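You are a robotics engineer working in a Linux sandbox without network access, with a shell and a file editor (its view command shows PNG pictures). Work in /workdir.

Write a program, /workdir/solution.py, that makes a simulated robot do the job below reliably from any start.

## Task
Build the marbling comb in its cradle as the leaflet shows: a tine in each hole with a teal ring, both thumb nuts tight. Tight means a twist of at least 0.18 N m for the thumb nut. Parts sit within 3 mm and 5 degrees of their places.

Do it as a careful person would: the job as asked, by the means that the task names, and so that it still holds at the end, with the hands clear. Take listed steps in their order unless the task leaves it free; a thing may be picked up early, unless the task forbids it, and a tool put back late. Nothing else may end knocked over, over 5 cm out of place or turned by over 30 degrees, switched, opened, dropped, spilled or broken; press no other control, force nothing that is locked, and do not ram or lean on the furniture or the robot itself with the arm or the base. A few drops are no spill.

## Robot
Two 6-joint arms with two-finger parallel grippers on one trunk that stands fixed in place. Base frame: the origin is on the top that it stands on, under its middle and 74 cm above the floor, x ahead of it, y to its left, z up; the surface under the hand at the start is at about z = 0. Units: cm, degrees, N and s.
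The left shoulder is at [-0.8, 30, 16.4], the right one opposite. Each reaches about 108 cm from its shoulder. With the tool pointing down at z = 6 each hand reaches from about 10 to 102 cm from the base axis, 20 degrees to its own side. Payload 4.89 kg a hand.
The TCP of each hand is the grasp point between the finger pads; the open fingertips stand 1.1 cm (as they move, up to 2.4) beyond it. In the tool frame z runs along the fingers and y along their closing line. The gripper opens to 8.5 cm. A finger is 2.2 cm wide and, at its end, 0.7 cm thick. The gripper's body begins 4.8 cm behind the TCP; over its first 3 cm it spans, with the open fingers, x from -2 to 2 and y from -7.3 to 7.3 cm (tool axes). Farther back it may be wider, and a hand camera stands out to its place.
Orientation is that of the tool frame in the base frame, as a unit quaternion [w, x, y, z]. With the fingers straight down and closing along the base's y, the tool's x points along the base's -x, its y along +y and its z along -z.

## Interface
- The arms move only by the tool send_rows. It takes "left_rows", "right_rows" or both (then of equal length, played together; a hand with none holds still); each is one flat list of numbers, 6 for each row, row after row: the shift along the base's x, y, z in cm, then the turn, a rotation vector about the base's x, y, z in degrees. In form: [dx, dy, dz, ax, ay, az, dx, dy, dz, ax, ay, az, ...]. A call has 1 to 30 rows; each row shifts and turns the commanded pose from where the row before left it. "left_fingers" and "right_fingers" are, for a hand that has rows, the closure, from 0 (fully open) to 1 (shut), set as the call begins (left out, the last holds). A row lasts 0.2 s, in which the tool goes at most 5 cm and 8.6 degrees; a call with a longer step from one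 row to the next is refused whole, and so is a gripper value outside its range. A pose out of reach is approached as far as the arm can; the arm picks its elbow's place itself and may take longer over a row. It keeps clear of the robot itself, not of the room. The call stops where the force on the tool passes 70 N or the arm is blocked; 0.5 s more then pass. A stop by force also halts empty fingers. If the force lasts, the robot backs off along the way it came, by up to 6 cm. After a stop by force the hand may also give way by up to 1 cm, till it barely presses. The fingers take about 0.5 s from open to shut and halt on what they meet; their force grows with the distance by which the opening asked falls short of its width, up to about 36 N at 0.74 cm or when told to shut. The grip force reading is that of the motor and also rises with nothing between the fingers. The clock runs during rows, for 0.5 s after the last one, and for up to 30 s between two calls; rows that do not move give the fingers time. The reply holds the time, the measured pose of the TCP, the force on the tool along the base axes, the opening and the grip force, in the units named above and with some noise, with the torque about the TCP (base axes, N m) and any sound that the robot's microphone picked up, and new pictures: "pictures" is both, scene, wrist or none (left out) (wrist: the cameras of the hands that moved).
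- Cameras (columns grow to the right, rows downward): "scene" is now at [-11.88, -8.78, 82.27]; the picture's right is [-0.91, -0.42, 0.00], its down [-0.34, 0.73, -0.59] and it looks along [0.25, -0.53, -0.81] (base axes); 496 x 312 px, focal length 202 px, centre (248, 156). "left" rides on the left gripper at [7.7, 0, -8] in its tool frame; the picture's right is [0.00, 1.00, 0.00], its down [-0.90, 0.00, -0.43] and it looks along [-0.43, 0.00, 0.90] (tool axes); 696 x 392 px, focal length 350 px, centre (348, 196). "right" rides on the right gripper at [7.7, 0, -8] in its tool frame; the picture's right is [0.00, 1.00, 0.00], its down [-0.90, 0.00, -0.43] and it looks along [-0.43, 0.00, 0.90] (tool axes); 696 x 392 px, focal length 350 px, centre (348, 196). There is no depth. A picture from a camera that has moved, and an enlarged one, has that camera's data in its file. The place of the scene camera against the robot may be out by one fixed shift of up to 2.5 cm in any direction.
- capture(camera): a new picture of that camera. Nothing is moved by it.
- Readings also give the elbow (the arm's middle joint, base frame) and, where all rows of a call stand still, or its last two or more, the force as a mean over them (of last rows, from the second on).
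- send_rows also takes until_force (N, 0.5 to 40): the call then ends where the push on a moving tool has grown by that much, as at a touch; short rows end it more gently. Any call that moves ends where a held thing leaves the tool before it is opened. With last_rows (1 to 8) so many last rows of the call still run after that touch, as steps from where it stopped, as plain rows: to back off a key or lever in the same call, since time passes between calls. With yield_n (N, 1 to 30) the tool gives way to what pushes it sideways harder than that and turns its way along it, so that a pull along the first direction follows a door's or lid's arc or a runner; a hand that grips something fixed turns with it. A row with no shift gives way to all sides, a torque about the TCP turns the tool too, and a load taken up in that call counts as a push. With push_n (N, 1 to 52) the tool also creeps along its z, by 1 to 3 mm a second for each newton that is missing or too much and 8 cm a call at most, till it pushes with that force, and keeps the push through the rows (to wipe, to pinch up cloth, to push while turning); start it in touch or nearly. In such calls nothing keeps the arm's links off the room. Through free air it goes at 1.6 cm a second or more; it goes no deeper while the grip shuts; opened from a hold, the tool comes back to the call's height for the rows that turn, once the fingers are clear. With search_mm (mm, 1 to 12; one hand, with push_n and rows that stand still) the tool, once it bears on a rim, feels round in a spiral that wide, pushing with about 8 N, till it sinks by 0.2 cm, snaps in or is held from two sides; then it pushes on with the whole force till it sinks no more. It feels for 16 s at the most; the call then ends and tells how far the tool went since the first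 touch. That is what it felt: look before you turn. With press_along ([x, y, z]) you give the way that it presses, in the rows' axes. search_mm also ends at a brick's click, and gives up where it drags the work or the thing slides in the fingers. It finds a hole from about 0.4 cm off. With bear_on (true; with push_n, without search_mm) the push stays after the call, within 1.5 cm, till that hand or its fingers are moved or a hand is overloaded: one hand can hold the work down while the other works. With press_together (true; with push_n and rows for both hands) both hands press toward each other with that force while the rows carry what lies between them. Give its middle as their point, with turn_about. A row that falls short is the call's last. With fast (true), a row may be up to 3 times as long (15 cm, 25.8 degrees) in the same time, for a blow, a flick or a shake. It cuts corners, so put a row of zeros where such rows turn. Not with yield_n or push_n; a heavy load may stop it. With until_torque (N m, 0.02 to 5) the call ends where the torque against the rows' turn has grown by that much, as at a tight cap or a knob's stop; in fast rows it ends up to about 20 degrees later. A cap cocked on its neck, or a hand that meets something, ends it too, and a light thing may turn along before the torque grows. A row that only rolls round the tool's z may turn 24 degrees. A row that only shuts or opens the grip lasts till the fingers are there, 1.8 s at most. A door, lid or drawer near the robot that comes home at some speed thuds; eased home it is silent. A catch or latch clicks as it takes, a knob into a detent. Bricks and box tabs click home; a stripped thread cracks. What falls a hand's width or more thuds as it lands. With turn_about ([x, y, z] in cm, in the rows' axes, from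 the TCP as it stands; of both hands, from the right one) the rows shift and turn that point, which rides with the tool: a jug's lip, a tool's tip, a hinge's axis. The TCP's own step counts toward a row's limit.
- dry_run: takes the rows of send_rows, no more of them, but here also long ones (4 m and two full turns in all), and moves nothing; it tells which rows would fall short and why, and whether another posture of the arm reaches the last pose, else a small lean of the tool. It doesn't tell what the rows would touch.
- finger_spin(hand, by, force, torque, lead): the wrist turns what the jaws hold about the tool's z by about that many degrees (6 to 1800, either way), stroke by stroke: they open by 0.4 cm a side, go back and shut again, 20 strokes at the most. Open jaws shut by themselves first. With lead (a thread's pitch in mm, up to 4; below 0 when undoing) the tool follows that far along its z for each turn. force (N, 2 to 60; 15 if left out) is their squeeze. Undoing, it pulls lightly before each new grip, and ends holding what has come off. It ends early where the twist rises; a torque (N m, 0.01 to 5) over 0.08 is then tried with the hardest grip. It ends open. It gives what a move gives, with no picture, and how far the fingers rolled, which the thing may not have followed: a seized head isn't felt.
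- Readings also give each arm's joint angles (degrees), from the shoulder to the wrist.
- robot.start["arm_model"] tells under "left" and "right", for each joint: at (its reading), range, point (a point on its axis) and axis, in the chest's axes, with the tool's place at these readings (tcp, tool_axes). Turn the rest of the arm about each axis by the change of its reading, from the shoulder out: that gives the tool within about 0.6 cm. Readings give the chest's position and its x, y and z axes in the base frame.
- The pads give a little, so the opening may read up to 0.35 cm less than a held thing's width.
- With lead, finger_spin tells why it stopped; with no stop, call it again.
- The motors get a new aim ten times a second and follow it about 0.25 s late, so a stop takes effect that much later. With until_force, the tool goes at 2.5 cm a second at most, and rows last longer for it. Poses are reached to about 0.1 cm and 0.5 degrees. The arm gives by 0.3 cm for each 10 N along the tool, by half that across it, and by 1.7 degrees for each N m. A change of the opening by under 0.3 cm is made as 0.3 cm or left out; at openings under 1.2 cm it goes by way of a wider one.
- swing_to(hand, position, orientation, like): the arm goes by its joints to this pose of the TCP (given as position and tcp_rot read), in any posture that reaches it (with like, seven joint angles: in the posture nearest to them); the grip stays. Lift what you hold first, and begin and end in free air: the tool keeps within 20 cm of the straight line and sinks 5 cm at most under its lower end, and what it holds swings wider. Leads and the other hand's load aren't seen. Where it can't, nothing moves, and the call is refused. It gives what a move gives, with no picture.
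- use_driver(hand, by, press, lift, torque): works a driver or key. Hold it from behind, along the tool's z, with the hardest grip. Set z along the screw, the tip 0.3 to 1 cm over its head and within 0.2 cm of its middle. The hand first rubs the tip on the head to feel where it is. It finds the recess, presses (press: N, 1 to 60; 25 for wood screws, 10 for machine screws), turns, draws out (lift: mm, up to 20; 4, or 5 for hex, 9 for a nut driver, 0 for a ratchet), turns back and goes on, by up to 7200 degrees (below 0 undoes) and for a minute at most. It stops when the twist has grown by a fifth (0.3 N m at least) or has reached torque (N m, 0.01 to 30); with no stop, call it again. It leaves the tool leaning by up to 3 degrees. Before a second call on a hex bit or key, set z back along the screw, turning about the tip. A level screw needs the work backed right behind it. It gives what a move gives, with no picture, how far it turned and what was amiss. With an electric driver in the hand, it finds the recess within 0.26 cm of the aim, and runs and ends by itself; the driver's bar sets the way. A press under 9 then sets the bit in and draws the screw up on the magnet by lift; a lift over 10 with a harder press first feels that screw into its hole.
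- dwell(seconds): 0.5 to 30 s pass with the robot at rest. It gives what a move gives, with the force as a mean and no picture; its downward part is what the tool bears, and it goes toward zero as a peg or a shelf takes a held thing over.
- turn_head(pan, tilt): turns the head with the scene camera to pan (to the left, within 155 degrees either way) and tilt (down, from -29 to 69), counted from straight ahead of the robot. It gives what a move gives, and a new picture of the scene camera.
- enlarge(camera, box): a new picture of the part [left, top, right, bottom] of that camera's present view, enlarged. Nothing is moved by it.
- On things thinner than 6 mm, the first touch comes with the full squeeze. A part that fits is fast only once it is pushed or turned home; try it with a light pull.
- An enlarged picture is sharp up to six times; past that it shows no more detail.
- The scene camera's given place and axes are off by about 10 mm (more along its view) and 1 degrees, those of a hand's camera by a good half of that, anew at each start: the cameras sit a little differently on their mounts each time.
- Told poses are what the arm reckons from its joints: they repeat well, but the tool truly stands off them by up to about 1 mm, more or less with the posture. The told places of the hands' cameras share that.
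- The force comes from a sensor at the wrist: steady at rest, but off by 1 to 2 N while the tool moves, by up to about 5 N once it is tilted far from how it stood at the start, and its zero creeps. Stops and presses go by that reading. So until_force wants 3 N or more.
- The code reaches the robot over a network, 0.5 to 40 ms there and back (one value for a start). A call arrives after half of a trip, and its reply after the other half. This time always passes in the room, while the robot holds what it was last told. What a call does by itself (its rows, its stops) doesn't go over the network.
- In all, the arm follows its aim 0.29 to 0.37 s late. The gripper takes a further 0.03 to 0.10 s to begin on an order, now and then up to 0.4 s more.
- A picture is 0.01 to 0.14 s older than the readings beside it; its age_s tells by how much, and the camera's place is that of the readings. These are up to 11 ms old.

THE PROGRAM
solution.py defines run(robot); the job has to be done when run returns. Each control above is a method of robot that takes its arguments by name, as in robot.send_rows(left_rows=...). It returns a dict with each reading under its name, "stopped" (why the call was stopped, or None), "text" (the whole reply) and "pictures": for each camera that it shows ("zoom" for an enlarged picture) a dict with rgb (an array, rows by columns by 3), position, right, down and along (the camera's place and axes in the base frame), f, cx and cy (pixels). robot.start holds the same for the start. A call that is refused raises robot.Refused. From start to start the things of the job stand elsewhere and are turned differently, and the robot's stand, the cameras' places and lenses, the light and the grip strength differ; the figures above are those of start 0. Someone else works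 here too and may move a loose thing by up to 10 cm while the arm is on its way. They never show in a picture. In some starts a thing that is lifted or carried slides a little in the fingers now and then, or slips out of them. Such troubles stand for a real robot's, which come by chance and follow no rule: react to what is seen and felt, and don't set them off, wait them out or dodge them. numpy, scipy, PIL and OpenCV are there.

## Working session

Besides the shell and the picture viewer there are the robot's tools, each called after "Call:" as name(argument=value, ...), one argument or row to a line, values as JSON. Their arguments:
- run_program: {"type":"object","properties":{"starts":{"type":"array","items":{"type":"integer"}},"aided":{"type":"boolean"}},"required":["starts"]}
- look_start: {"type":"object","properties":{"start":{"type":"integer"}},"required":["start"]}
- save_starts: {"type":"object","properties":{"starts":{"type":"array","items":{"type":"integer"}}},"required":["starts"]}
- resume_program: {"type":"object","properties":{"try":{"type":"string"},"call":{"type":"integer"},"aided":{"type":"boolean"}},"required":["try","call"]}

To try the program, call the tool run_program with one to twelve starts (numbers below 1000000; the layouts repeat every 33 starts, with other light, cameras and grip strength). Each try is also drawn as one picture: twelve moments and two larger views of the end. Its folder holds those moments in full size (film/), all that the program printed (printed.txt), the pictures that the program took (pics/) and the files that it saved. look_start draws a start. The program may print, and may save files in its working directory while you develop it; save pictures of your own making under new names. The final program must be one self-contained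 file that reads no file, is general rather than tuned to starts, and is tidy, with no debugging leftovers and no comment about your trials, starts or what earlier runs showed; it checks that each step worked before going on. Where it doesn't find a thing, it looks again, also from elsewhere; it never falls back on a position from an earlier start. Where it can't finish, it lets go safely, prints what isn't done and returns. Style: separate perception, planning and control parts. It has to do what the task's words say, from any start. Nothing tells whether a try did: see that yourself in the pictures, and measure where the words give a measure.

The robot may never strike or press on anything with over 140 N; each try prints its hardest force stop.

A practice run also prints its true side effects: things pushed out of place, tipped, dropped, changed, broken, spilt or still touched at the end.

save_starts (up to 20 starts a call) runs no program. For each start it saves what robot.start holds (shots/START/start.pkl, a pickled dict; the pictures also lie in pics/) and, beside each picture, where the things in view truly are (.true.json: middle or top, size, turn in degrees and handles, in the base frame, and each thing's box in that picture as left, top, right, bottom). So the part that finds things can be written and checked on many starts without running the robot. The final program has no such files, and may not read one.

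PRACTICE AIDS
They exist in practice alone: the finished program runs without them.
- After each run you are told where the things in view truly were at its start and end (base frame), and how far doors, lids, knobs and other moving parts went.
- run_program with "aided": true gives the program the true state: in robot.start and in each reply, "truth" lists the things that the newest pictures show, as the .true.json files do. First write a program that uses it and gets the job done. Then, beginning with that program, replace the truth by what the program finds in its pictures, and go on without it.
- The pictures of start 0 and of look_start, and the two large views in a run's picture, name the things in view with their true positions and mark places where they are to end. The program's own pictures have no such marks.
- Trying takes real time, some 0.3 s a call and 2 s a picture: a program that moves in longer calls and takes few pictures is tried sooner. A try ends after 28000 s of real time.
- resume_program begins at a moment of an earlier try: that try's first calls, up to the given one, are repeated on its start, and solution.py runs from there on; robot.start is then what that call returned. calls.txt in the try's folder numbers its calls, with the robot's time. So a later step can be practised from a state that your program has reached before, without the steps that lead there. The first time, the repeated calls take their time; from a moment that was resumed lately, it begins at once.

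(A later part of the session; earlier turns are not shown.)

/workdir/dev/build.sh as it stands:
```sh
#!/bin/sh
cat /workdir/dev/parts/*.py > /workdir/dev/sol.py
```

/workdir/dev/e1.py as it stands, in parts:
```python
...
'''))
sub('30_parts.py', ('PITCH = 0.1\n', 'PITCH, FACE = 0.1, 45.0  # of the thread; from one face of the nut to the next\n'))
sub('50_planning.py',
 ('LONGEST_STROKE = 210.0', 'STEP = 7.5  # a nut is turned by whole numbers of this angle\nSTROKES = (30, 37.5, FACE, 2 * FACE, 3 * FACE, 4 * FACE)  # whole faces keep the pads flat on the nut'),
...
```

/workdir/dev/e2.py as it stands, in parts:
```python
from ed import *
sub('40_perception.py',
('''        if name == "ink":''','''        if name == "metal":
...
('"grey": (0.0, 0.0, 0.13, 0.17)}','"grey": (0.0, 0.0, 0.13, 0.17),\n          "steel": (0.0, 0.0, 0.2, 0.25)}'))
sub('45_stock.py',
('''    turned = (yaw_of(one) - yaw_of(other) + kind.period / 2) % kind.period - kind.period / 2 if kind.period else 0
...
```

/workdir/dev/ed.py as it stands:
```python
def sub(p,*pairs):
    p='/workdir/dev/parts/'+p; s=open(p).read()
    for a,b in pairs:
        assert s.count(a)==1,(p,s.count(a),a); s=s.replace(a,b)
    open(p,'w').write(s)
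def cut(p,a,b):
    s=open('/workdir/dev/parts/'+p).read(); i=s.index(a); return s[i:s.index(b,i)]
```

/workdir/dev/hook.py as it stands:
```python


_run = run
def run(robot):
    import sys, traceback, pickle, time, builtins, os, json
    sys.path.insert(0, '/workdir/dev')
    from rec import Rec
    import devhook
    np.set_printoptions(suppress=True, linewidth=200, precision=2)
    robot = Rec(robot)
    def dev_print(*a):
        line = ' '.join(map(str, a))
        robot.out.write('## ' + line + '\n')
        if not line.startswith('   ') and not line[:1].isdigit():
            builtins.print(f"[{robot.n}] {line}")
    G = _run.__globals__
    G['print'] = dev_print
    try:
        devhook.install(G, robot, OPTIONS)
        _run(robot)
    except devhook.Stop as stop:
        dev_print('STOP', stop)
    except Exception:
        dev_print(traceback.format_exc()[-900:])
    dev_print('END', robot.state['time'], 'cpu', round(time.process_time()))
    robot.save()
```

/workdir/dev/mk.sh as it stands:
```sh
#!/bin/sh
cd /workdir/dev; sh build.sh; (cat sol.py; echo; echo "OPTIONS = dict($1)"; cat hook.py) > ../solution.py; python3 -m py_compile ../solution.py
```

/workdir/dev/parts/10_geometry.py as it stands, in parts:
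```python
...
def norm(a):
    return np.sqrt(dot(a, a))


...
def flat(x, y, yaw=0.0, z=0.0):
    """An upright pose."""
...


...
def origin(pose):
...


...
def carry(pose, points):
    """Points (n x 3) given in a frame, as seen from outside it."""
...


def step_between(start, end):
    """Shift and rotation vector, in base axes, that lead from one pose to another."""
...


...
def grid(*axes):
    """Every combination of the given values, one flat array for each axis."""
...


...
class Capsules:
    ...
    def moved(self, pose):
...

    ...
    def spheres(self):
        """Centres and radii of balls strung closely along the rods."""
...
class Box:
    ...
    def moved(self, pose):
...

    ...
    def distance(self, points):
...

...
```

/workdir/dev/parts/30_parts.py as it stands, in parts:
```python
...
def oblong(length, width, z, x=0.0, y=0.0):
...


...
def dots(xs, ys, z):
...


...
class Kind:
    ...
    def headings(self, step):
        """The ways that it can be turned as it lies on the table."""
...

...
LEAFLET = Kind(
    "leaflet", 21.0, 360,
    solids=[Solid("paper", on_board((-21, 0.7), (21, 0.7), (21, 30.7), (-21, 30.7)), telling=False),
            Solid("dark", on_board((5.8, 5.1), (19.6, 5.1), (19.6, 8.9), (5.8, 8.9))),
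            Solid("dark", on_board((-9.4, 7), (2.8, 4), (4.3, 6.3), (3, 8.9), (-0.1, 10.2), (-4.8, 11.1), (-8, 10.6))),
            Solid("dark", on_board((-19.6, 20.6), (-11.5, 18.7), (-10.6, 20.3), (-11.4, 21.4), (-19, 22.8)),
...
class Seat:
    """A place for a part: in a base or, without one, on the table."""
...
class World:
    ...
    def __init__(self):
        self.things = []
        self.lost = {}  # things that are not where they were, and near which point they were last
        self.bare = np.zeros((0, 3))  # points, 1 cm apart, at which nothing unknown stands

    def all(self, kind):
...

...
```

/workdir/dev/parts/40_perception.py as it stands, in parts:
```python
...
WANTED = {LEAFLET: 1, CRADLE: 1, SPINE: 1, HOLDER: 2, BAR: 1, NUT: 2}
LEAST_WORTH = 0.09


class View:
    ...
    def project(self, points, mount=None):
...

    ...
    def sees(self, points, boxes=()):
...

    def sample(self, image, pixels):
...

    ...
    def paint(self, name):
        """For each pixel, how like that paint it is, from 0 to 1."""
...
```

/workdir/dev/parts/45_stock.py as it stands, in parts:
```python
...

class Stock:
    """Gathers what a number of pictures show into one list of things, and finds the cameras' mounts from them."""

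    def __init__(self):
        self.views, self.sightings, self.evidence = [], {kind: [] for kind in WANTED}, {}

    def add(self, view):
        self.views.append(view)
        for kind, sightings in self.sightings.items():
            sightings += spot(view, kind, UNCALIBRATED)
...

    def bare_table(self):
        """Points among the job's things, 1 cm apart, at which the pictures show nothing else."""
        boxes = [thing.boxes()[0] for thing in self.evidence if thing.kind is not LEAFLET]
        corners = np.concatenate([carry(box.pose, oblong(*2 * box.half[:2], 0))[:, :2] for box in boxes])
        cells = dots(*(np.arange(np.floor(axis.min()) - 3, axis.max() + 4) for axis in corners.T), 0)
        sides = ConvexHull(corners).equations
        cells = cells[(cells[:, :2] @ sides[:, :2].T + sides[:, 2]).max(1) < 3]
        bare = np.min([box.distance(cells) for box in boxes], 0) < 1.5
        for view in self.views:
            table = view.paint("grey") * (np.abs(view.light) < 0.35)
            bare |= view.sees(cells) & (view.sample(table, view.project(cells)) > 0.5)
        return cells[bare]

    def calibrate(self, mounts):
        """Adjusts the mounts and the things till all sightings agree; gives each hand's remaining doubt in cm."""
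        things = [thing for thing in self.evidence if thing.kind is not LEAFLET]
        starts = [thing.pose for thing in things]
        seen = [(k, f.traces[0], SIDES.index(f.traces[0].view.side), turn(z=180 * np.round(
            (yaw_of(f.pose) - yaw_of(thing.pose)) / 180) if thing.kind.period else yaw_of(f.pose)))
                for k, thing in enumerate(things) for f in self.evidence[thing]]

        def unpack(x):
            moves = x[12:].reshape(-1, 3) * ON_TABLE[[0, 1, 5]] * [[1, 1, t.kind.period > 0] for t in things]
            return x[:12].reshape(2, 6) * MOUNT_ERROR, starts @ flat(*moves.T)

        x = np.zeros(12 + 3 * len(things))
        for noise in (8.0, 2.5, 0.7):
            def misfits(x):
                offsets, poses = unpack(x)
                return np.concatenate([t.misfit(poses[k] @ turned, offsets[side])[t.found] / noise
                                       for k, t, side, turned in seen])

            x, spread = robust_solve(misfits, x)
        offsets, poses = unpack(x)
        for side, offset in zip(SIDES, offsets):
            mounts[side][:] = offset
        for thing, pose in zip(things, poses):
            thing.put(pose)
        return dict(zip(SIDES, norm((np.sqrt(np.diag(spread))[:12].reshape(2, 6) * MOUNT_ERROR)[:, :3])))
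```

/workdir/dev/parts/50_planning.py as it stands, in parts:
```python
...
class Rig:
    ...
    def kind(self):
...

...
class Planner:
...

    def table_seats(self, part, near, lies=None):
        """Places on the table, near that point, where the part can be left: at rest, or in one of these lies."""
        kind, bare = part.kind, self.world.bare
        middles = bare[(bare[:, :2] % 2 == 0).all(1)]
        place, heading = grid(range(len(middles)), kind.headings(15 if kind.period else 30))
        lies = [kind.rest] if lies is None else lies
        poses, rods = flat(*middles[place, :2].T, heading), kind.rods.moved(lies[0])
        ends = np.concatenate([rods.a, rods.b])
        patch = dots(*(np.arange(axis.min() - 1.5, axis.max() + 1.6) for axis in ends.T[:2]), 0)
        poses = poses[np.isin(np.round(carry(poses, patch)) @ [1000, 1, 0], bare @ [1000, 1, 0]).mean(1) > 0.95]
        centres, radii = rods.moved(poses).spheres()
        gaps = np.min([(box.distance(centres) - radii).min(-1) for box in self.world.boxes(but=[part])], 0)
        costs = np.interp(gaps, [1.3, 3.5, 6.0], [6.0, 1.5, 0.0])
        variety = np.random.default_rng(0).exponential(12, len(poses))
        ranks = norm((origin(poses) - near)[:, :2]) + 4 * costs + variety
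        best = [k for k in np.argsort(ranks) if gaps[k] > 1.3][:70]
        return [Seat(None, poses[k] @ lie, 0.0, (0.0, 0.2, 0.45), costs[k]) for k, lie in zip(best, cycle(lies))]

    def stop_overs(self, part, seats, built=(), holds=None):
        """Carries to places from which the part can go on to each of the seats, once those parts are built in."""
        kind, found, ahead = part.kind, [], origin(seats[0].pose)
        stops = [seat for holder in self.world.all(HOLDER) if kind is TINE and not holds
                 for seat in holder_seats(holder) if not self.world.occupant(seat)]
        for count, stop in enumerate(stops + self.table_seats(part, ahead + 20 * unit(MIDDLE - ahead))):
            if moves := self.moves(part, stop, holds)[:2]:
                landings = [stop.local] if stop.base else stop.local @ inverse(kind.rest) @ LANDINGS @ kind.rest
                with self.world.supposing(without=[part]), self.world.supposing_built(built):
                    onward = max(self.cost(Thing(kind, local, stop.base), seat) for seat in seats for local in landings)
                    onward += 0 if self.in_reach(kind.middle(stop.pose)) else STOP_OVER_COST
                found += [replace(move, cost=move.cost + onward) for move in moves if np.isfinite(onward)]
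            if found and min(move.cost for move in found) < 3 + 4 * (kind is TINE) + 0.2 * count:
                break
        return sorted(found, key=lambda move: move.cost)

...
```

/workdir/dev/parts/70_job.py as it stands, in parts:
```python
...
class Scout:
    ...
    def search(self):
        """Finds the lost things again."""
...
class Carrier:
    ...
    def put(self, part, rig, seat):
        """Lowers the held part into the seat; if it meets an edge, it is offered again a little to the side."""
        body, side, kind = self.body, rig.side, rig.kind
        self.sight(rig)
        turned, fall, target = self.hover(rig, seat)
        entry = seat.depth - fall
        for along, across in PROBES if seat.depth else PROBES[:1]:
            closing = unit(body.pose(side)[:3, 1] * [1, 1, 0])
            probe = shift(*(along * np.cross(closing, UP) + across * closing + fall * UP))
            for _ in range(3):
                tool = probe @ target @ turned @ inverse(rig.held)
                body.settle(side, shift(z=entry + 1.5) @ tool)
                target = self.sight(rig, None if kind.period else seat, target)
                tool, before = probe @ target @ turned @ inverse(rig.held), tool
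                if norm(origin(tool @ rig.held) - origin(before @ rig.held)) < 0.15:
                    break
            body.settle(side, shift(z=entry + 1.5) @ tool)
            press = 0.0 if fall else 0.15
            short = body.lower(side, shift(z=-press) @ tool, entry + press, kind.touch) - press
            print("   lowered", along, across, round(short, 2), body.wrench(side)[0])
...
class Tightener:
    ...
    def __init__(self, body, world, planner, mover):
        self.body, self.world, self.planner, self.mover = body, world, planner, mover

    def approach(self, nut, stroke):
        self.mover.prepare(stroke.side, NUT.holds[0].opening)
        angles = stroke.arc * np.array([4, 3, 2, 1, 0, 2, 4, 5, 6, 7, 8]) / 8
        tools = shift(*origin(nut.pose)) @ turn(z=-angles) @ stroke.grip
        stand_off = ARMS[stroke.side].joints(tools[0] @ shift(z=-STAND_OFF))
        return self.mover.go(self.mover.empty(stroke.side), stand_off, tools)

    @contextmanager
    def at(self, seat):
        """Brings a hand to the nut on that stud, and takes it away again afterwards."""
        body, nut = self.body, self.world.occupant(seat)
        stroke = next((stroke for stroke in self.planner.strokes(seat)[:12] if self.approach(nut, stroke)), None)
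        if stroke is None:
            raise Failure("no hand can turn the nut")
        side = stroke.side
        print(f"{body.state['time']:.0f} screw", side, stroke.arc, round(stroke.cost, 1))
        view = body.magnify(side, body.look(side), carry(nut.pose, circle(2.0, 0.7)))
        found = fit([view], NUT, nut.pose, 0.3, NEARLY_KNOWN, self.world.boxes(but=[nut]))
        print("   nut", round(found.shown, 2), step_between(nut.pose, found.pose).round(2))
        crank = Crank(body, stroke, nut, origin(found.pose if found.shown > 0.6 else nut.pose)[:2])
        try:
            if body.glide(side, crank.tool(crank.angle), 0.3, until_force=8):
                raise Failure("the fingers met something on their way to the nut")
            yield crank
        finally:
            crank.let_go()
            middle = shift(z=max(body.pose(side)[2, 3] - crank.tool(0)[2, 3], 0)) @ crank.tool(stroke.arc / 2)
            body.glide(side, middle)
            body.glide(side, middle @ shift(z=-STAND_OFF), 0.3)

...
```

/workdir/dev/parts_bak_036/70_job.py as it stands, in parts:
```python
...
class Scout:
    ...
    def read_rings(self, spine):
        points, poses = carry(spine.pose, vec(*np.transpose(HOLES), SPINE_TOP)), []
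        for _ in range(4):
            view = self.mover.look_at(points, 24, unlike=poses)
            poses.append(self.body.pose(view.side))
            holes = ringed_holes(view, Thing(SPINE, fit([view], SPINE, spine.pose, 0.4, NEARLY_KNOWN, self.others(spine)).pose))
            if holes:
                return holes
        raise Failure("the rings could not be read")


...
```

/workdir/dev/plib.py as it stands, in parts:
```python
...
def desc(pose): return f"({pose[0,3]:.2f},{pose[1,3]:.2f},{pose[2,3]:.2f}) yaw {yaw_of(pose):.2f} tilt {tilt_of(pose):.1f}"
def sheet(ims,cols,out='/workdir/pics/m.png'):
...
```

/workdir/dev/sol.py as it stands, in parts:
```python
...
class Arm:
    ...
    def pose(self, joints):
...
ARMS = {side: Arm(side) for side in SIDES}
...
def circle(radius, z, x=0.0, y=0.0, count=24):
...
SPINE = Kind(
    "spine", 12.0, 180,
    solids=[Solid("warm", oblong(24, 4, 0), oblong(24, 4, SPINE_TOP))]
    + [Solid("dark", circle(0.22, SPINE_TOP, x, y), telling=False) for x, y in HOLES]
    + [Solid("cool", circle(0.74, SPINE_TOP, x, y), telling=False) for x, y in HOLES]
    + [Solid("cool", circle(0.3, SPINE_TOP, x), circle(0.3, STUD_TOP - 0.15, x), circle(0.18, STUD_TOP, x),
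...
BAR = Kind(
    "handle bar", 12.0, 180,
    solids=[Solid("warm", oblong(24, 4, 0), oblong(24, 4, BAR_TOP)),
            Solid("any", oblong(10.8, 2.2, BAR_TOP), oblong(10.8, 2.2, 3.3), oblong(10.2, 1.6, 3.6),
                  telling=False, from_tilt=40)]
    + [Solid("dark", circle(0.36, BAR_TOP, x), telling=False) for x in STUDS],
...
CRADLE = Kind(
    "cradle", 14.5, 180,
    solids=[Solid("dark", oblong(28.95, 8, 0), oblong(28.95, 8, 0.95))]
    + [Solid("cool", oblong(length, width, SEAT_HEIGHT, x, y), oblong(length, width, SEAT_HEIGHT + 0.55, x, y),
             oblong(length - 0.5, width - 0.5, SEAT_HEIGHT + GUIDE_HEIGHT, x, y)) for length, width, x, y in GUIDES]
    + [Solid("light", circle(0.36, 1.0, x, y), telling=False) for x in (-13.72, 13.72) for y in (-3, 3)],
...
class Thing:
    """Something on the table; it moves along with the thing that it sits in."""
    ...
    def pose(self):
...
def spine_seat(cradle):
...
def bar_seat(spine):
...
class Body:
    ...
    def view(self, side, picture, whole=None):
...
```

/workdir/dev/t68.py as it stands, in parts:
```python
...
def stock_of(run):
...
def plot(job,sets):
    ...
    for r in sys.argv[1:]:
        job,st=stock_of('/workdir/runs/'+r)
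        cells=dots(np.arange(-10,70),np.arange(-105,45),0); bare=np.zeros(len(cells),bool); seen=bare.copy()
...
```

```bash
cd /workdir/dev; grep -A26 '## 552 carry' ../runs/066_start509/trace.txt | tail -5 | cut -c1-220;  grep -B4 -A2 -m2 'lowered 0.0 0.0 0.53\|lowered 0.16 0.0 0.52' ../runs/066_start509/trace.txt | cut -c1-260; grep -B3 'lowered 0.0 0.0 0.03 \[-0.6' ../runs/066_start509/trace.txt | cut -c1-260; grep -A24 'does not go' ../runs/066_start509/trace.txt | cut -c1-200;  echo; grep -B3 -A2 -m2 'lowered 0.0 0.0 3.52\|lowered 0.16 0.0 3.48' ../runs/066_start519/trace.txt | cut -c1-260; grep -A24 'does not go' ../runs/066_start519/trace.txt | cut -c1-200
```

```text
454 566.8 send_rows l n1 d[0.04 0.01 -0.03 -0.18 0.31 0.24]  p[20.48 -35.65 13.7] F[0.1 -0.5 -0.2] T[0.09 -0.01 0.0] o2.49 g20.7 
455 567.6 send_rows l n1 d[-0.01 0.04 0.03 0.01 -0.12 0.23]  p[20.56 -35.56 13.7] F[0.2 -0.5 0.1] T[0.1 0.0 -0.02] o2.49 g20.5 
456 567.6 capture
457 567.6 enlarge
##    held 0.97 0.73 [-0.03  0.02 -0.   -0.01 -0.34  0.  ]
463 571.4 send_rows l n1 d[-0.04 -0.02 -0.02 -0.03 -0.08 0.17]  p[20.45 -35.51 13.86] F[-0.1 -0.3 0.2] T[0.07 0.0 -0.03] o2.49 g20.3 
464 572.2 send_rows l n1 d[0.05 0.07 -0.04 -0.56 0.25 -0.4]  p[20.58 -35.5 13.81] F[-0.3 -0.4 0.1] T[0.09 -0.02 -0.01] o2.49 g21.2 
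465 573.0 send_rows l n1 d[-0.08 0.06 0.01 -0.12 -0.15 0.26]  p[20.47 -35.39 13.76] F[-0.2 -0.7 0.1] T[0.15 -0.03 -0.04] o2.49 g21.1 
466 576.3 send_rows l n16 d[0.03 -0.05 -2.19 0.17 0.22 0.27] {'until_force': 6.0} p[20.52 -35.43 12.25] F[0.1 -0.5 1.1] T[0.1 0.02 -0.02] o2.4 g20.9 TOUCH
##    lowered 0.0 0.0 0.53 [ 0.1 -0.5  1.1]
467 577.5 send_rows l n3 d[0.0 0.0 1.5 0.0 0.0 0.0]  p[20.54 -35.42 13.73] F[0.0 -0.4 -0.8] T[0.06 0.0 -0.04] o2.4 g20.8 
468 578.3 send_rows l n1 d[-0.08 -0.18 0.09 -0.12 -0.14 -0.24]  p[20.38 -35.57 13.81] F[0.2 -0.7 -0.4] T[0.14 0.03 -0.04] o2.4 g20.8 
--
473 581.2 send_rows l n2 d[-0.13 -0.23 0.07 1.7 -0.73 -0.14]  p[20.44 -35.78 13.83] F[-0.1 -0.1 -0.1] T[0.04 0.0 -0.01] o2.4 g20.6 
474 582.0 send_rows l n1 d[-0.05 -0.0 0.0 -0.37 0.27 0.06]  p[20.36 -35.85 13.89] F[-0.1 -0.1 0.7] T[0.05 -0.02 -0.05] o2.4 g20.9 
475 582.8 send_rows l n1 d[0.03 0.07 -0.06 0.16 -0.05 0.05]  p[20.45 -35.75 13.8] F[-0.1 -0.7 0.2] T[0.1 0.0 -0.02] o2.4 g20.7 
476 586.1 send_rows l n17 d[-0.06 -0.03 -2.22 0.16 -0.05 0.05] {'until_force': 6.0} p[20.28 -35.75 12.25] F[0.1 -0.3 1.2] T[0.05 0.02 -0.02] o2.4 g20.7 TOUCH
##    lowered 0.16 0.0 0.52 [ 0.1 -0.3  1.2]
477 587.3 send_rows l n3 d[0.0 0.0 1.5 0.0 0.0 0.0]  p[20.28 -35.73 13.77] F[-0.1 -0.5 -0.3] T[0.1 0.0 -0.05] o2.4 g20.7 
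478 588.1 send_rows l n1 d[0.19 0.26 0.06 0.16 -0.05 0.05]  p[20.47 -35.51 13.84] F[0.0 -0.5 -0.1] T[0.09 -0.01 -0.02] o2.4 g21.1 
637 749.5 send_rows l n1 d[0.01 0.01 -0.04 0.31 -0.24 -0.37]  p[20.47 -35.27 13.85] F[-0.3 -0.8 0.6] T[0.16 -0.05 -0.03] o2.44 g20.5 
638 750.3 send_rows l n1 d[0.01 0.02 -0.01 -0.17 0.14 0.24]  p[20.57 -35.2 13.83] F[-0.4 -0.8 0.6] T[0.17 -0.06 -0.03] o2.44 g20.7 
639 754.3 send_rows l n17 d[-0.09 -0.05 -2.24 -0.17 0.14 0.24] {'until_force': 6.0} p[20.49 -35.27 11.77] F[-0.6 0.5 5.3] T[0.18 0.01 -0.03] o2.4 g20.8 
##    lowered 0.0 0.0 0.03 [-0.6  0.5  5.3]
## Trying again, as the thumb nut does not go into its place.
585 692.5 capture
586 692.5 enlarge
##    held 1.0 0.63 [ 0.02 -0.01  0.    0.18  0.21  0.01]
587 692.5 dry_run
588 696.2 send_rows l n13 d[-10.77 7.02 -8.68 0.13 0.81 -31.16]  p[9.83 -28.18 5.09] F[-0.1 -0.8 0.5] T[0.12 -0.01 -0.01] o2.4 g20.6 
589 696.2 capture
590 696.2 enlarge
##    held 0.89 0.64 [ 0.01  0.   -0.   -0.24 -0.01 -0.02]
591 697.4 send_rows l n2 d[0.03 0.03 -0.95 0.28 0.27 -0.25]  p[9.81 -28.11 4.1] F[0.0 -0.3 0.5] T[0.05 0.01 -0.04] o2.4 g20.5 
592 698.2 send_rows l n1 d[0.05 -0.04 0.04 0.16 0.21 0.37]  p[9.85 -28.12 4.19] F[-0.1 -0.5 0.4] T[0.08 0.0 -0.03] o2.4 g21.0 
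593 699.0 send_rows l n1 d[0.01 -0.03 -0.05 -0.16 -0.16 -0.27]  p[9.93 -28.19 4.17] F[-0.1 -0.5 0.1] T[0.08 0.0 -0.01] o2.4 g20.7 
594 699.0 capture
595 699.0 enlarge
##    held 0.9 0.64 [ 0.01  0.   -0.   -0.    0.11 -0.  ]
596 699.9 send_rows l n1 d[-0.08 0.04 -0.03 -0.24 -0.08 -0.27]  p[9.84 -28.11 4.14] F[0.0 -1.0 0.1] T[0.13 0.01 -0.02] o2.4 g21.1 
597 700.7 send_rows l n1 d[0.01 -0.04 -0.0 0.09 0.29 0.26]  p[9.76 -28.18 4.11] F[-0.1 -0.9 0.1] T[0.14 -0.01 -0.02] o2.4 g20.8 
598 701.5 send_rows l n1 d[0.09 0.03 0.03 0.09 0.29 0.26]  p[9.96 -28.17 4.06] F[-0.4 -1.0 0.0] T[0.16 -0.07 -0.03] o2.4 g21.0 
599 703.3 send_rows l n6 d[-0.11 0.02 -0.97 0.15 -0.42 -0.27] {'until_force': 6.0} p[9.86 -28.11 3.16] F[0.1 -0.9 0.7] T[0.12 0.04 0.0] o2.4 g20.6 
##    lowered 0.0 0.0 0.07 [ 0.1 -0.9  0.7]
600 704.3 send_rows l n1 d[0.0 0.0 0.0 0.0 0.0 0.0] {'left_fingers': 0.55} p[9.86 -28.1 3.15] F[0.1 -0.9 1.0] T[0.13 0.04 0.0] o3.85 g0.0 
601 706.7 send_rows l n9 d[-0.36 -0.54 8.98 0.0 0.0 0.0]  p[9.49 -28.62 12.13] F[0.0 -1.0 0.1] T[0.15 0.02 -0.02] o3.85 g0.0 
602 706.7 dry_run
603 709.7 send_rows l n9 d[0.51 3.72 9.29 3.11 -2.06 45.36]  p[9.95 -24.9 21.41] F[-0.3 -1.2 0.0] T[0.17 -0.04 -0.03] o3.85 g0.1 
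604 709.7 capture

321 452.6 send_rows r n1 d[0.04 -0.05 0.0 0.28 -0.12 -0.02]  p[20.88 -44.43 14.3] F[-1.5 -0.7 -1.8] T[-0.01 -0.12 0.04] o1.16 g27.8 
322 453.4 send_rows r n1 d[-0.04 0.04 0.01 -0.21 0.19 0.06]  p[20.81 -44.35 14.28] F[-1.1 -0.7 -1.7] T[0.01 -0.07 0.0] o1.16 g28.0 
323 456.2 send_rows r n26 d[0.03 -0.04 -4.92 -0.14 0.22 -0.07] {'until_force': 4.0} p[20.83 -44.49 12.88] F[-1.1 -1.2 -1.4] T[0.03 -0.07 0.03] o1.16 g27.7 TOUCH
##    lowered 0.0 0.0 3.52 [-1.1 -1.2 -1.4]
324 457.4 send_rows r n3 d[0.0 0.0 1.5 0.0 0.0 0.0]  p[20.83 -44.48 14.31] F[-0.9 -0.9 -2.4] T[0.0 -0.01 0.0] o1.16 g28.1 
325 458.2 send_rows r n1 d[-0.1 -0.02 0.0 -0.06 -0.46 0.5]  p[20.83 -44.48 14.31] F[-1.3 -0.8 -2.0] T[0.01 -0.09 0.02] o1.16 g28.0 
--
331 462.0 send_rows r n1 d[0.01 -0.1 0.03 0.13 -0.0 -0.02]  p[20.77 -44.56 14.29] F[-1.0 -0.8 -1.8] T[0.01 -0.06 -0.01] o1.16 g28.3 
332 462.8 send_rows r n1 d[-0.04 0.05 0.04 -0.14 -0.39 -0.14]  p[20.67 -44.47 14.39] F[-0.9 -0.8 -1.9] T[0.02 -0.05 -0.01] o1.16 g27.6 
333 465.4 send_rows r n25 d[0.06 -0.04 -5.01 -0.28 0.34 -0.07] {'until_force': 4.0} p[20.74 -44.53 12.86] F[-1.0 -0.9 -1.0] T[0.03 -0.05 0.01] o1.16 g27.5 TOUCH
##    lowered 0.16 0.0 3.48 [-1.  -0.9 -1. ]
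334 466.6 send_rows r n3 d[0.0 0.0 1.5 0.0 0.0 0.0]  p[20.72 -44.53 14.34] F[-1.3 -1.0 -2.1] T[0.01 -0.08 -0.01] o1.16 g27.8 
335 467.5 send_rows r n1 d[0.24 0.24 -0.01 0.1 -0.01 -0.12]  p[20.95 -44.32 14.33] F[-0.8 -1.0 -2.1] T[0.01 -0.02 -0.02] o1.16 g28.0 
## Trying again, as the tine does not go into its place.
433 557.7 capture
434 557.7 enlarge
##    held 1.0 0.88 [-0.09  0.01  0.05  0.07 -0.22 -0.05]
435 557.7 dry_run
436 565.0 send_rows r n30 d[9.55 -0.88 -9.1 45.78 121.15 175.08]  p[30.73 -44.89 5.21] F[-0.3 -0.1 -2.6] T[-0.23 0.02 0.03] o1.16 g28.3 
437 566.2 send_rows r n3 d[-0.19 0.06 -0.32 0.57 4.98 5.11]  p[30.55 -44.87 4.89] F[-0.2 -0.3 -2.5] T[-0.22 0.04 0.0] o1.16 g27.6 
438 566.2 capture
439 566.2 enlarge
##    held 0.96 0.88 [ 0.09  0.03 -0.05 -0.12  0.41  0.09]
440 567.4 send_rows r n2 d[-0.01 -0.02 -0.97 0.35 0.08 0.13]  p[30.57 -44.86 3.96] F[-0.3 0.0 -2.5] T[-0.24 0.04 0.04] o1.16 g27.9 
441 568.2 send_rows r n1 d[-0.03 -0.03 -0.04 0.11 -0.33 0.25]  p[30.55 -44.88 3.86] F[-0.4 0.4 -2.3] T[-0.26 0.01 0.05] o1.16 g28.3 
442 569.1 send_rows r n1 d[-0.01 -0.01 0.06 -0.29 -0.06 -0.27]  p[30.54 -44.88 3.93] F[-0.6 0.1 -2.5] T[-0.26 -0.02 0.06] o1.16 g27.8 
443 569.1 capture
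444 569.1 enlarge
##    held 0.93 0.87 [-0.02 -0.02  0.01  0.01 -0.08 -0.01]
445 570.1 send_rows r n1 d[-0.01 -0.01 0.0 0.31 0.1 0.21]  p[30.5 -44.95 3.96] F[-0.5 -0.2 -2.5] T[-0.23 0.0 0.02] o1.16 g27.7 
446 570.9 send_rows r n1 d[0.03 0.06 -0.03 -0.38 -0.06 -0.26]  p[30.54 -44.88 3.94] F[-0.2 0.1 -2.8] T[-0.28 0.03 0.02] o1.16 g27.6 
447 571.7 send_rows r n1 d[-0.01 -0.01 -0.01 0.31 0.1 0.21]  p[30.55 -44.88 3.93] F[-0.3 0.1 -2.9] T[-0.3 0.03 0.02] o1.16 g28.0 
448 573.8 send_rows r n7 d[-0.02 -0.01 -1.05 0.31 0.1 0.21] {'until_force': 4.0} p[30.53 -44.85 2.91] F[-0.1 0.2 -2.5] T[-0.24 0.03 0.02] o1.16 g28.0 
##    lowered 0.0 0.0 0.03 [-0.1  0.2 -2.5]
449 574.8 send_rows r n1 d[0.0 0.0 0.0 0.0 0.0 0.0] {'right_fingers': 0.81} p[30.53 -44.85 2.91] F[-0.3 0.0 -2.4] T[-0.23 0.02 0.03] o1.64 g0.0 
450 576.8 dwell
451 577.8 send_rows r n1 d[0.0 0.0 0.0 0.0 0.0 0.0] {'right_fingers': 0.72} p[30.53 -44.85 2.91] F[-0.4 0.1 -2.3] T[-0.24 0.01 0.04] o2.37 g0.2 
452 580.3 send_rows r n9 d[1.39 6.7 5.85 0.0 0.0 0.0]  p[31.88 -38.15 8.69] F[-0.5 0.1 -3.0] T[-0.33 0.01 0.03] o2.37 g0.0 
```

```bash
cd /workdir/dev; grep -n 'import' parts/10_geometry.py; grep -n 'bare' parts/*.py; python3 - <<'EOF'
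from ed import *
old=cut('45_stock.py','    def bare_table(self):','    def calibrate(self, mounts):')
sub('45_stock.py',(old,'''    def bare_table(self):
        """Points, 1 cm apart, at which the pictures show nothing unknown: among the job's things, and also round them.

        Other work may lie round them, so there most pictures have to show bare table, and with room to spare.
        """
        boxes = [thing.boxes()[0] for thing in self.evidence if thing.kind is not LEAFLET]
        screens = [box for thing in self.evidence for box in thing.boxes()]
        corners, all_corners = (np.concatenate([carry(box.pose, oblong(*2 * box.half[:2], 0)) for box in these])
                                for these in (boxes, screens))
        xs, ys = (np.arange(np.floor(axis.min()) - SURROUND, axis.max() + SURROUND) for axis in corners.T[:2])
        cells = dots(xs, ys, 0)
        seen = np.array([view.sees(cells, screens) for view in self.views])
        plain = seen & np.array([view.sample(view.paint("grey") * (np.abs(view.light) < 0.35), view.project(cells))
                                 > 0.5 for view in self.views])
        away = np.min([box.distance(cells) for box in screens], 0)
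        among = within(cells, corners, 3) & ((away < 1.5) | plain.any(0))
        unknown = ((away > 3) & (plain.sum(0) <= 0.5 * seen.sum(0))).reshape(len(xs), -1)
        roomy = distance_transform_edt(~binary_opening(unknown, np.ones((2, 2)))).ravel() > 3
        on_table = within(cells, np.array([*all_corners, *(arm.foot for arm in ARMS.values())]), 0)
        return cells[among], cells[among | (roomy & on_table & (away < SURROUND))]

'''),('''class Stock:
''','''def within(points, corners, margin):
    """Whether each point lies, as seen from above, within that margin of the corners' hull."""
    sides = ConvexHull(corners[:, :2]).equations
    return (points[:, :2] @ sides[:, :2].T + sides[:, 2]).max(1) < margin


class Stock:
'''))
sub('40_perception.py',('LEAST_WORTH = 0.09\n',"LEAST_WORTH = 0.09\nSURROUND = 18.0  # parts may be put down up to this far from the job's things\n"))
sub('30_parts.py',('''        self.bare = np.zeros((0, 3))  # points, 1 cm apart, at which nothing unknown stands
''','''        self.bare = ()  # points, 1 cm apart, at which nothing unknown stands: among the things, and also round them
'''))
old=cut('50_planning.py','    def table_seats(self','    def stop_overs(self')
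sub('50_planning.py',(old,'''    def table_seats(self, part, near, lies=None):
        """Places on the table, near that point, where the part can be left: at rest, or in one of these lies.

        Those among the job's things come first, then those round them.
        """
        kind, (among, around) = part.kind, self.world.bare
        middles = around[(around[:, :2] % 2 == 0).all(1)]
        place, heading = grid(range(len(middles)), kind.headings(15 if kind.period else 30))
        lies = [kind.rest] if lies is None else lies
        poses, rods = flat(*middles[place, :2].T, heading), kind.rods.moved(lies[0])
        ends = np.concatenate([rods.a, rods.b])
        patch = dots(*(np.arange(axis.min() - 1.5, axis.max() + 1.6) for axis in ends.T[:2]), 0)
        covered = np.round(carry(poses, patch)) @ [1000, 1, 0]
        inner, fitting = (np.isin(covered, bare @ [1000, 1, 0]).mean(1) > 0.95 for bare in (among, around))
        poses, outer = poses[fitting], ~inner[fitting]
        centres, radii = rods.moved(poses).spheres()
        gaps = np.min([(box.distance(centres) - radii).min(-1) for box in self.world.boxes(but=[part])], 0)
        costs = np.interp(gaps, [1.3, 3.5, 6.0], [6.0, 1.5, 0.0]) + 4 * outer
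        variety = np.random.default_rng(0).exponential(12, len(poses))
        ranks = np.argsort(norm((origin(poses) - near)[:, :2]) + 4 * costs + variety)
        best = [k for these in (~outer, outer) for k in ranks[(these & (gaps > 1.3))[ranks]][:70]]
        return [Seat(None, poses[k] @ lie, 0.0, (0.0, 0.2, 0.45), costs[k]) for k, lie in zip(best, cycle(lies))]

'''))
EOF
```

```text
8:from contextlib import contextmanager
9:from dataclasses import dataclass, field, replace
10:from functools import cache
11:from itertools import chain, combinations, cycle, islice, product
13:import cv2
14:import numpy as np
15:from scipy.ndimage import gaussian_filter1d, map_coordinates
16:from scipy.optimize import linear_sum_assignment
17:from scipy.sparse.csgraph import dijkstra
18:from scipy.spatial import ConvexHull
19:from scipy.spatial.transform import Rotation
parts/30_parts.py:307:        self.bare = np.zeros((0, 3))  # points, 1 cm apart, at which nothing unknown stands
parts/45_stock.py:60:    def bare_table(self):
parts/45_stock.py:67:        bare = np.min([box.distance(cells) for box in boxes], 0) < 1.5
parts/45_stock.py:70:            bare |= view.sees(cells) & (view.sample(table, view.project(cells)) > 0.5)
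parts/45_stock.py:71:        return cells[bare]
parts/46_checks.py:12:    """Whether a tine's bare metal head shows where that pose puts it; None if the place is out of sight."""
parts/50_planning.py:346:        kind, bare = part.kind, self.world.bare
parts/50_planning.py:347:        middles = bare[(bare[:, :2] % 2 == 0).all(1)]
parts/50_planning.py:353:        poses = poses[np.isin(np.round(carry(poses, patch)) @ [1000, 1, 0], bare @ [1000, 1, 0]).mean(1) > 0.95]
parts/70_job.py:92:        self.world.bare = stock.bare_table()
```

```bash
cd /workdir/dev; python3 - <<'EOF'
from ed import *
sub('10_geometry.py',('from scipy.ndimage import gaussian_filter1d, map_coordinates','from scipy.ndimage import binary_opening, distance_transform_edt, gaussian_filter1d, map_coordinates'))
sub('70_job.py',('''        self.body, self.world, self.planner, self.mover = body, world, planner, mover

    def approach(self, nut, stroke):''','''        self.body, self.world, self.planner, self.mover = body, world, planner, mover
        self.failed = []  # strokes that did not work out

    def strokes(self, seat):
        """The best ways to turn the nut on that stud; those that begin like one that has failed come last."""
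        def failures(stroke):
            return sum(failed.side == stroke.side and norm(step_between(failed.grip, stroke.grip)[3:]) < 15
                       for failed in self.failed)

        return sorted(self.planner.strokes(seat)[:16], key=failures)

    def approach(self, nut, stroke):'''),
('for stroke in self.planner.strokes(seat)[:12] if','for stroke in self.strokes(seat) if'),
('''            yield crank
        finally:''','''            yield crank
        except Failure:
            self.failed.append(stroke)
            raise
        finally:'''),
('''        for _ in range(3):
            try:
                self.scout.search()''','''        for _ in range(4):
            try:
                self.scout.search()'''))
EOF
sh build.sh; cat > t69.py <<'EOF'
from t68 import *
import time
ims=[]
for r in sys.argv[1:]:
    job,st=stock_of('/workdir/runs/'+r); W,P=job.world,job.planner
    old=W.bare; t=time.time(); W.bare=st.bare_table(); t1=time.time()-t
    im=plot(job,[(W.bare[1],(255,200,120)),(W.bare[0],(120,220,120))])
    bar=W.all(BAR)[0]; cradle=W.all(CRADLE)[0]
    spine = Thing(SPINE, spine_seat(cradle).local, cradle); t=time.time()
    S=P.stop_overs(bar,[bar_seat(spine)],[spine])
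    print(r,len(old),[len(b) for b in W.bare],round(t1,1),len(S),S and (round(S[0].cost,1),desc(S[0].seat.pose)),round(time.time()-t,1),flush=True)
    px=lambda p:(int((45-p[1])*5),int((75-p[0])*5))
    for m in S[:1]:
        b=BAR.boxes[0].moved(m.seat.pose); cv2.polylines(im,[np.array([px(p) for p in carry(b.pose,oblong(*2*b.half[:2],0))])],True,(200,0,0),2)
    dy=cradle.pose[1,3]+41
    for x in (34,28.5,23,17.5): cv2.circle(im,px((x,9.5+dy)),8,(0,0,0),-1)
    cv2.putText(im,r,(5,20),0,.6,(0,0,0)); ims.append(cv2.resize(im,None,fx=.6,fy=.6,interpolation=cv2.INTER_AREA))
sheet(ims,4)
EOF
python3 t69.py $(cd ../runs; ls -d 066_* 065_*)
```

```text
065_start496 2036 [2035, 3527] 0.2 22 (np.float64(4.9), '(34.00,-54.00,0.00) yaw 90.00 tilt 0.0') 4.2
065_start497 2813 [2813, 4269] 0.4 36 (np.float64(6.5), '(30.00,-40.00,0.00) yaw 90.00 tilt 0.0') 7.3
065_start498 2688 [2687, 4090] 0.2 20 (np.float64(7.7), '(34.00,-60.00,0.00) yaw 105.00 tilt 0.0') 6.2
065_start499 3070 [3093, 4478] 0.2 12 (np.float64(3.9), '(34.00,-34.00,0.00) yaw 90.00 tilt 0.0') 4.4
065_start500 1973 [1972, 3487] 0.2 12 (np.float64(3.9), '(34.00,-44.00,0.00) yaw 105.00 tilt 0.0') 3.7
065_start501 2663 [2663, 4197] 0.2 20 (np.float64(4.7), '(34.00,-36.00,0.00) yaw 105.00 tilt 0.0') 5.9
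065_start502 2471 [2471, 4371] 0.2 24 (np.float64(7.3), '(32.00,-26.00,0.00) yaw 120.00 tilt 0.0') 6.8
065_start503 2214 [2214, 3769] 0.2 28 (np.float64(5.8), '(34.00,-36.00,0.00) yaw 105.00 tilt 0.0') 5.5
065_start504 2321 [2317, 4020] 0.2 24 (np.float64(5.3), '(32.00,-54.00,0.00) yaw 75.00 tilt 0.0') 4.5
065_start505 2602 [2599, 4138] 0.2 18 (np.float64(4.6), '(34.00,-54.00,0.00) yaw 105.00 tilt 0.0') 4.4
065_start506 2326 [2325, 4033] 0.3 6 (np.float64(3.4), '(32.00,-48.00,0.00) yaw 90.00 tilt 0.0') 2.6
065_start507 2467 [2465, 3924] 0.2 8 (np.float64(3.8), '(32.00,-50.00,0.00) yaw 90.00 tilt 0.0') 3.1
066_start508 2566 [2562, 4174] 0.2 16 (np.float64(4.2), '(32.00,-54.00,0.00) yaw 90.00 tilt 0.0') 3.8
066_start509 2304 [2304, 3736] 0.2 36 (np.float64(6.3), '(34.00,-50.00,0.00) yaw 90.00 tilt 0.0') 7.0
066_start510 1781 [1776, 3424] 0.1 22 (np.float64(4.9), '(28.00,-56.00,0.00) yaw 15.00 tilt 0.0') 3.0
066_start511 2988 [2994, 4694] 0.1 20 (np.float64(4.7), '(38.00,-34.00,0.00) yaw 90.00 tilt 0.0') 5.1
066_start512 3430 [3428, 4863] 0.3 10 (np.float64(3.8), '(16.00,-18.00,0.00) yaw 15.00 tilt 0.0') 3.3
066_start513 2143 [2138, 3880] 0.2 26 (np.float64(6.1), '(34.00,-58.00,0.00) yaw 90.00 tilt 0.0') 4.3
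066_start514 3178 [3166, 4682] 0.2 54 (np.float64(8.7), '(30.00,-62.00,0.00) yaw 90.00 tilt 0.0') 9.2
066_start515 2053 [2050, 3634] 0.2 2 (np.float64(8.0), '(10.00,-12.00,0.00) yaw 90.00 tilt 0.0') 7.7
066_start516 2675 [2675, 4068] 0.2 28 (np.float64(5.5), '(32.00,-50.00,0.00) yaw 90.00 tilt 0.0') 5.3
066_start517 2689 [2687, 4227] 0.2 28 (np.float64(5.5), '(20.00,-12.00,0.00) yaw 60.00 tilt 0.0') 4.8
066_start518 2313 [2310, 3363] 0.2 2 (np.float64(2.4), '(24.00,10.00,0.00) yaw 45.00 tilt 0.0') 1.7
066_start519 2769 [2762, 4256] 0.2 24 (np.float64(5.1), '(36.00,-14.00,0.00) yaw 120.00 tilt 0.0') 4.3
```

View /workdir/pics/m.png

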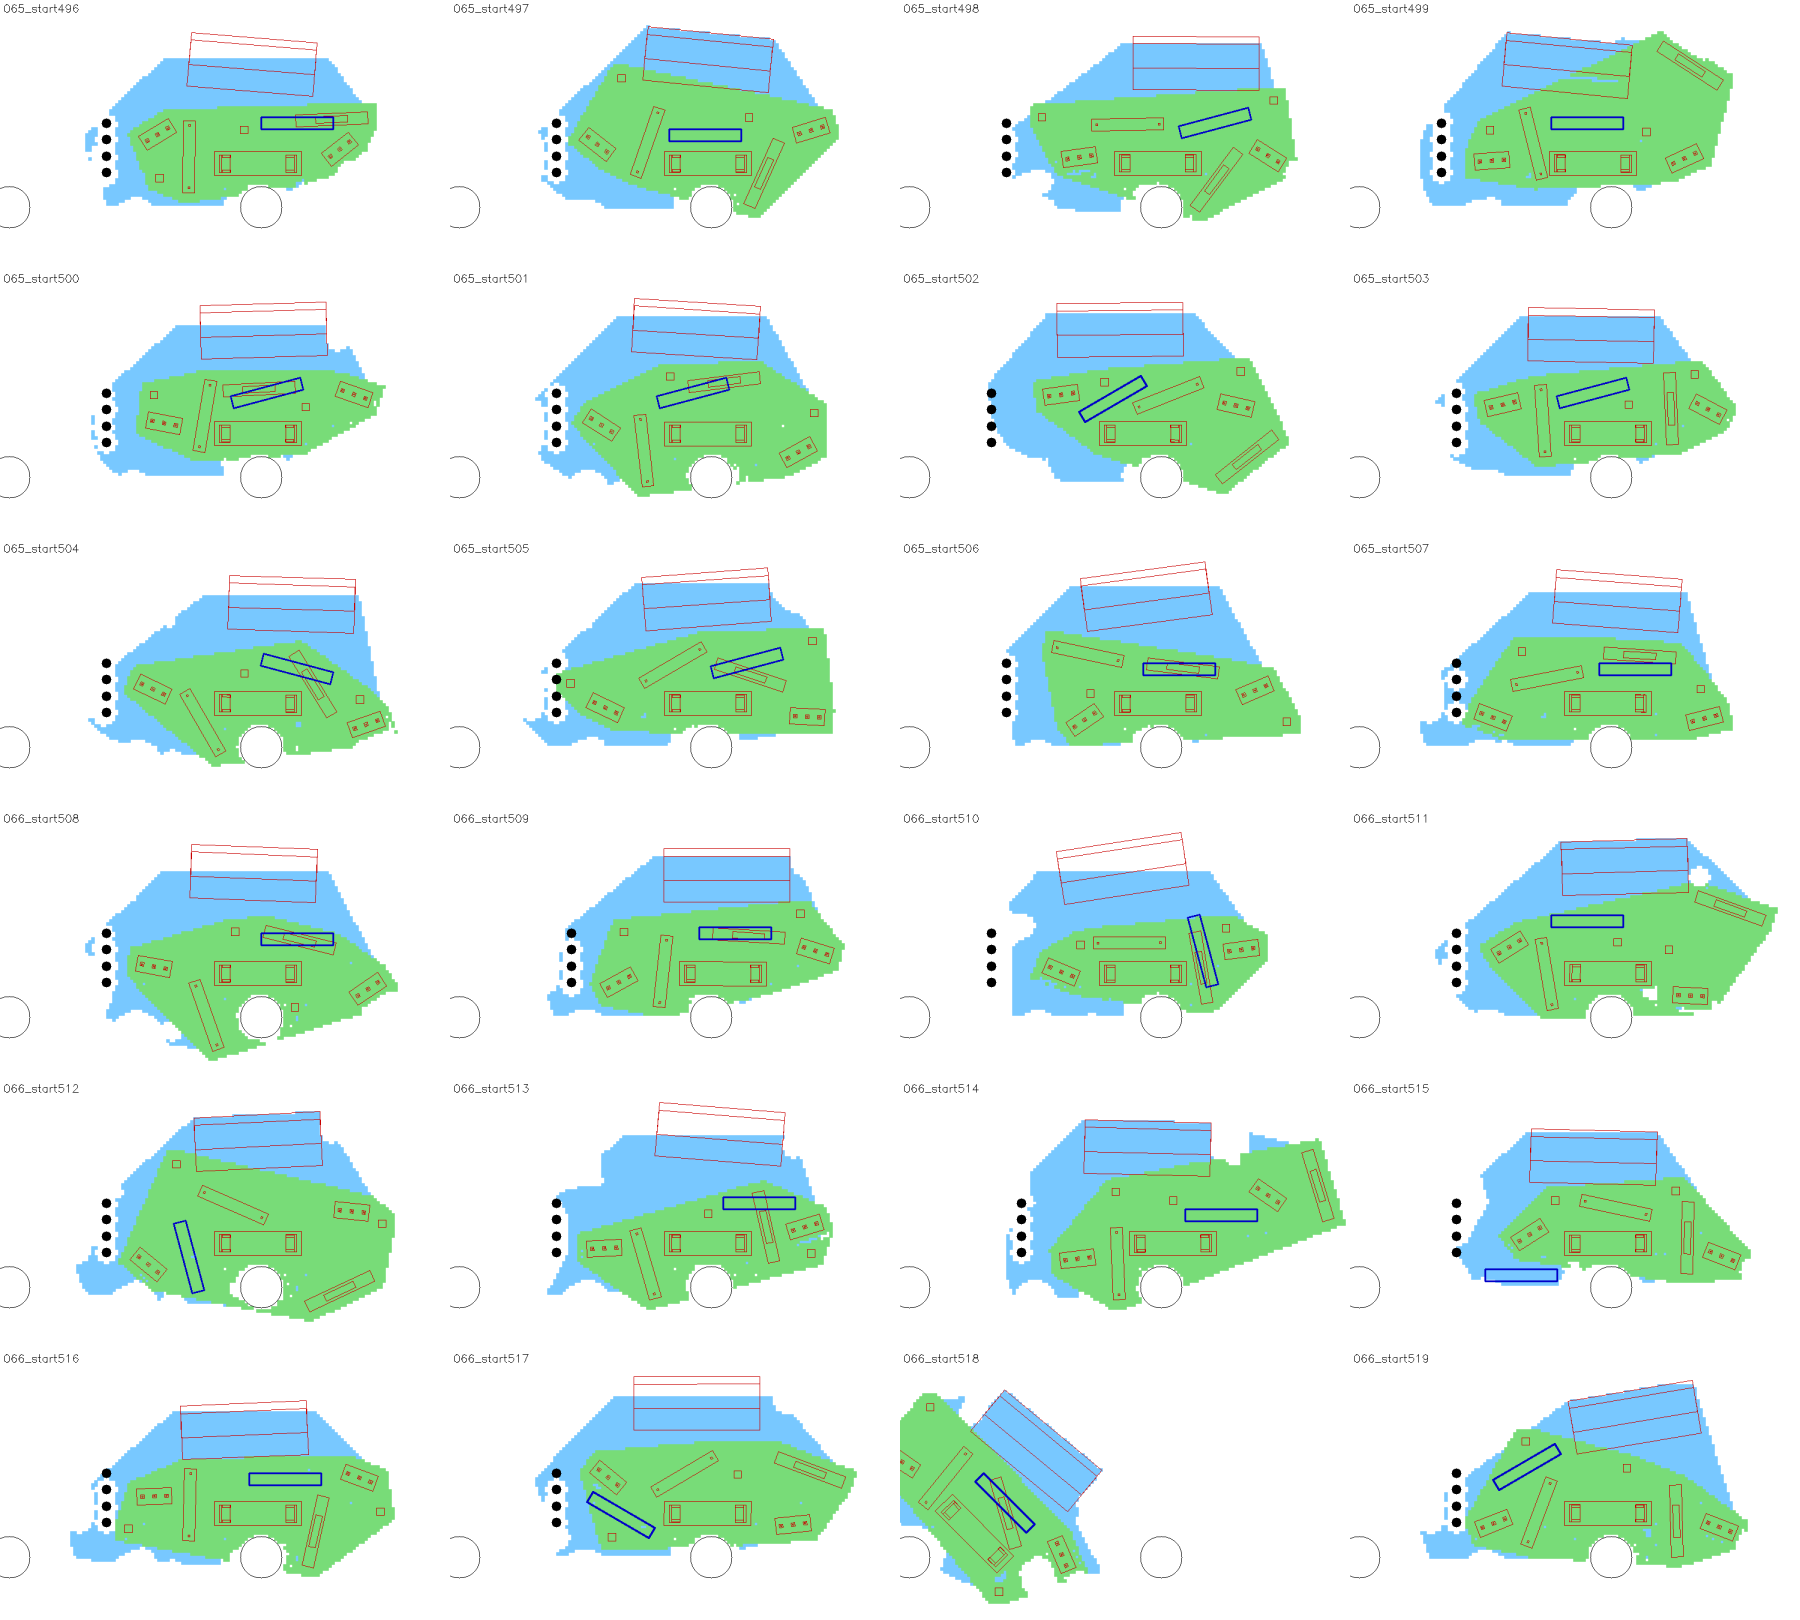

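```bash
cd /workdir/dev && sh mk.sh ""
```

```text
(no output)
```

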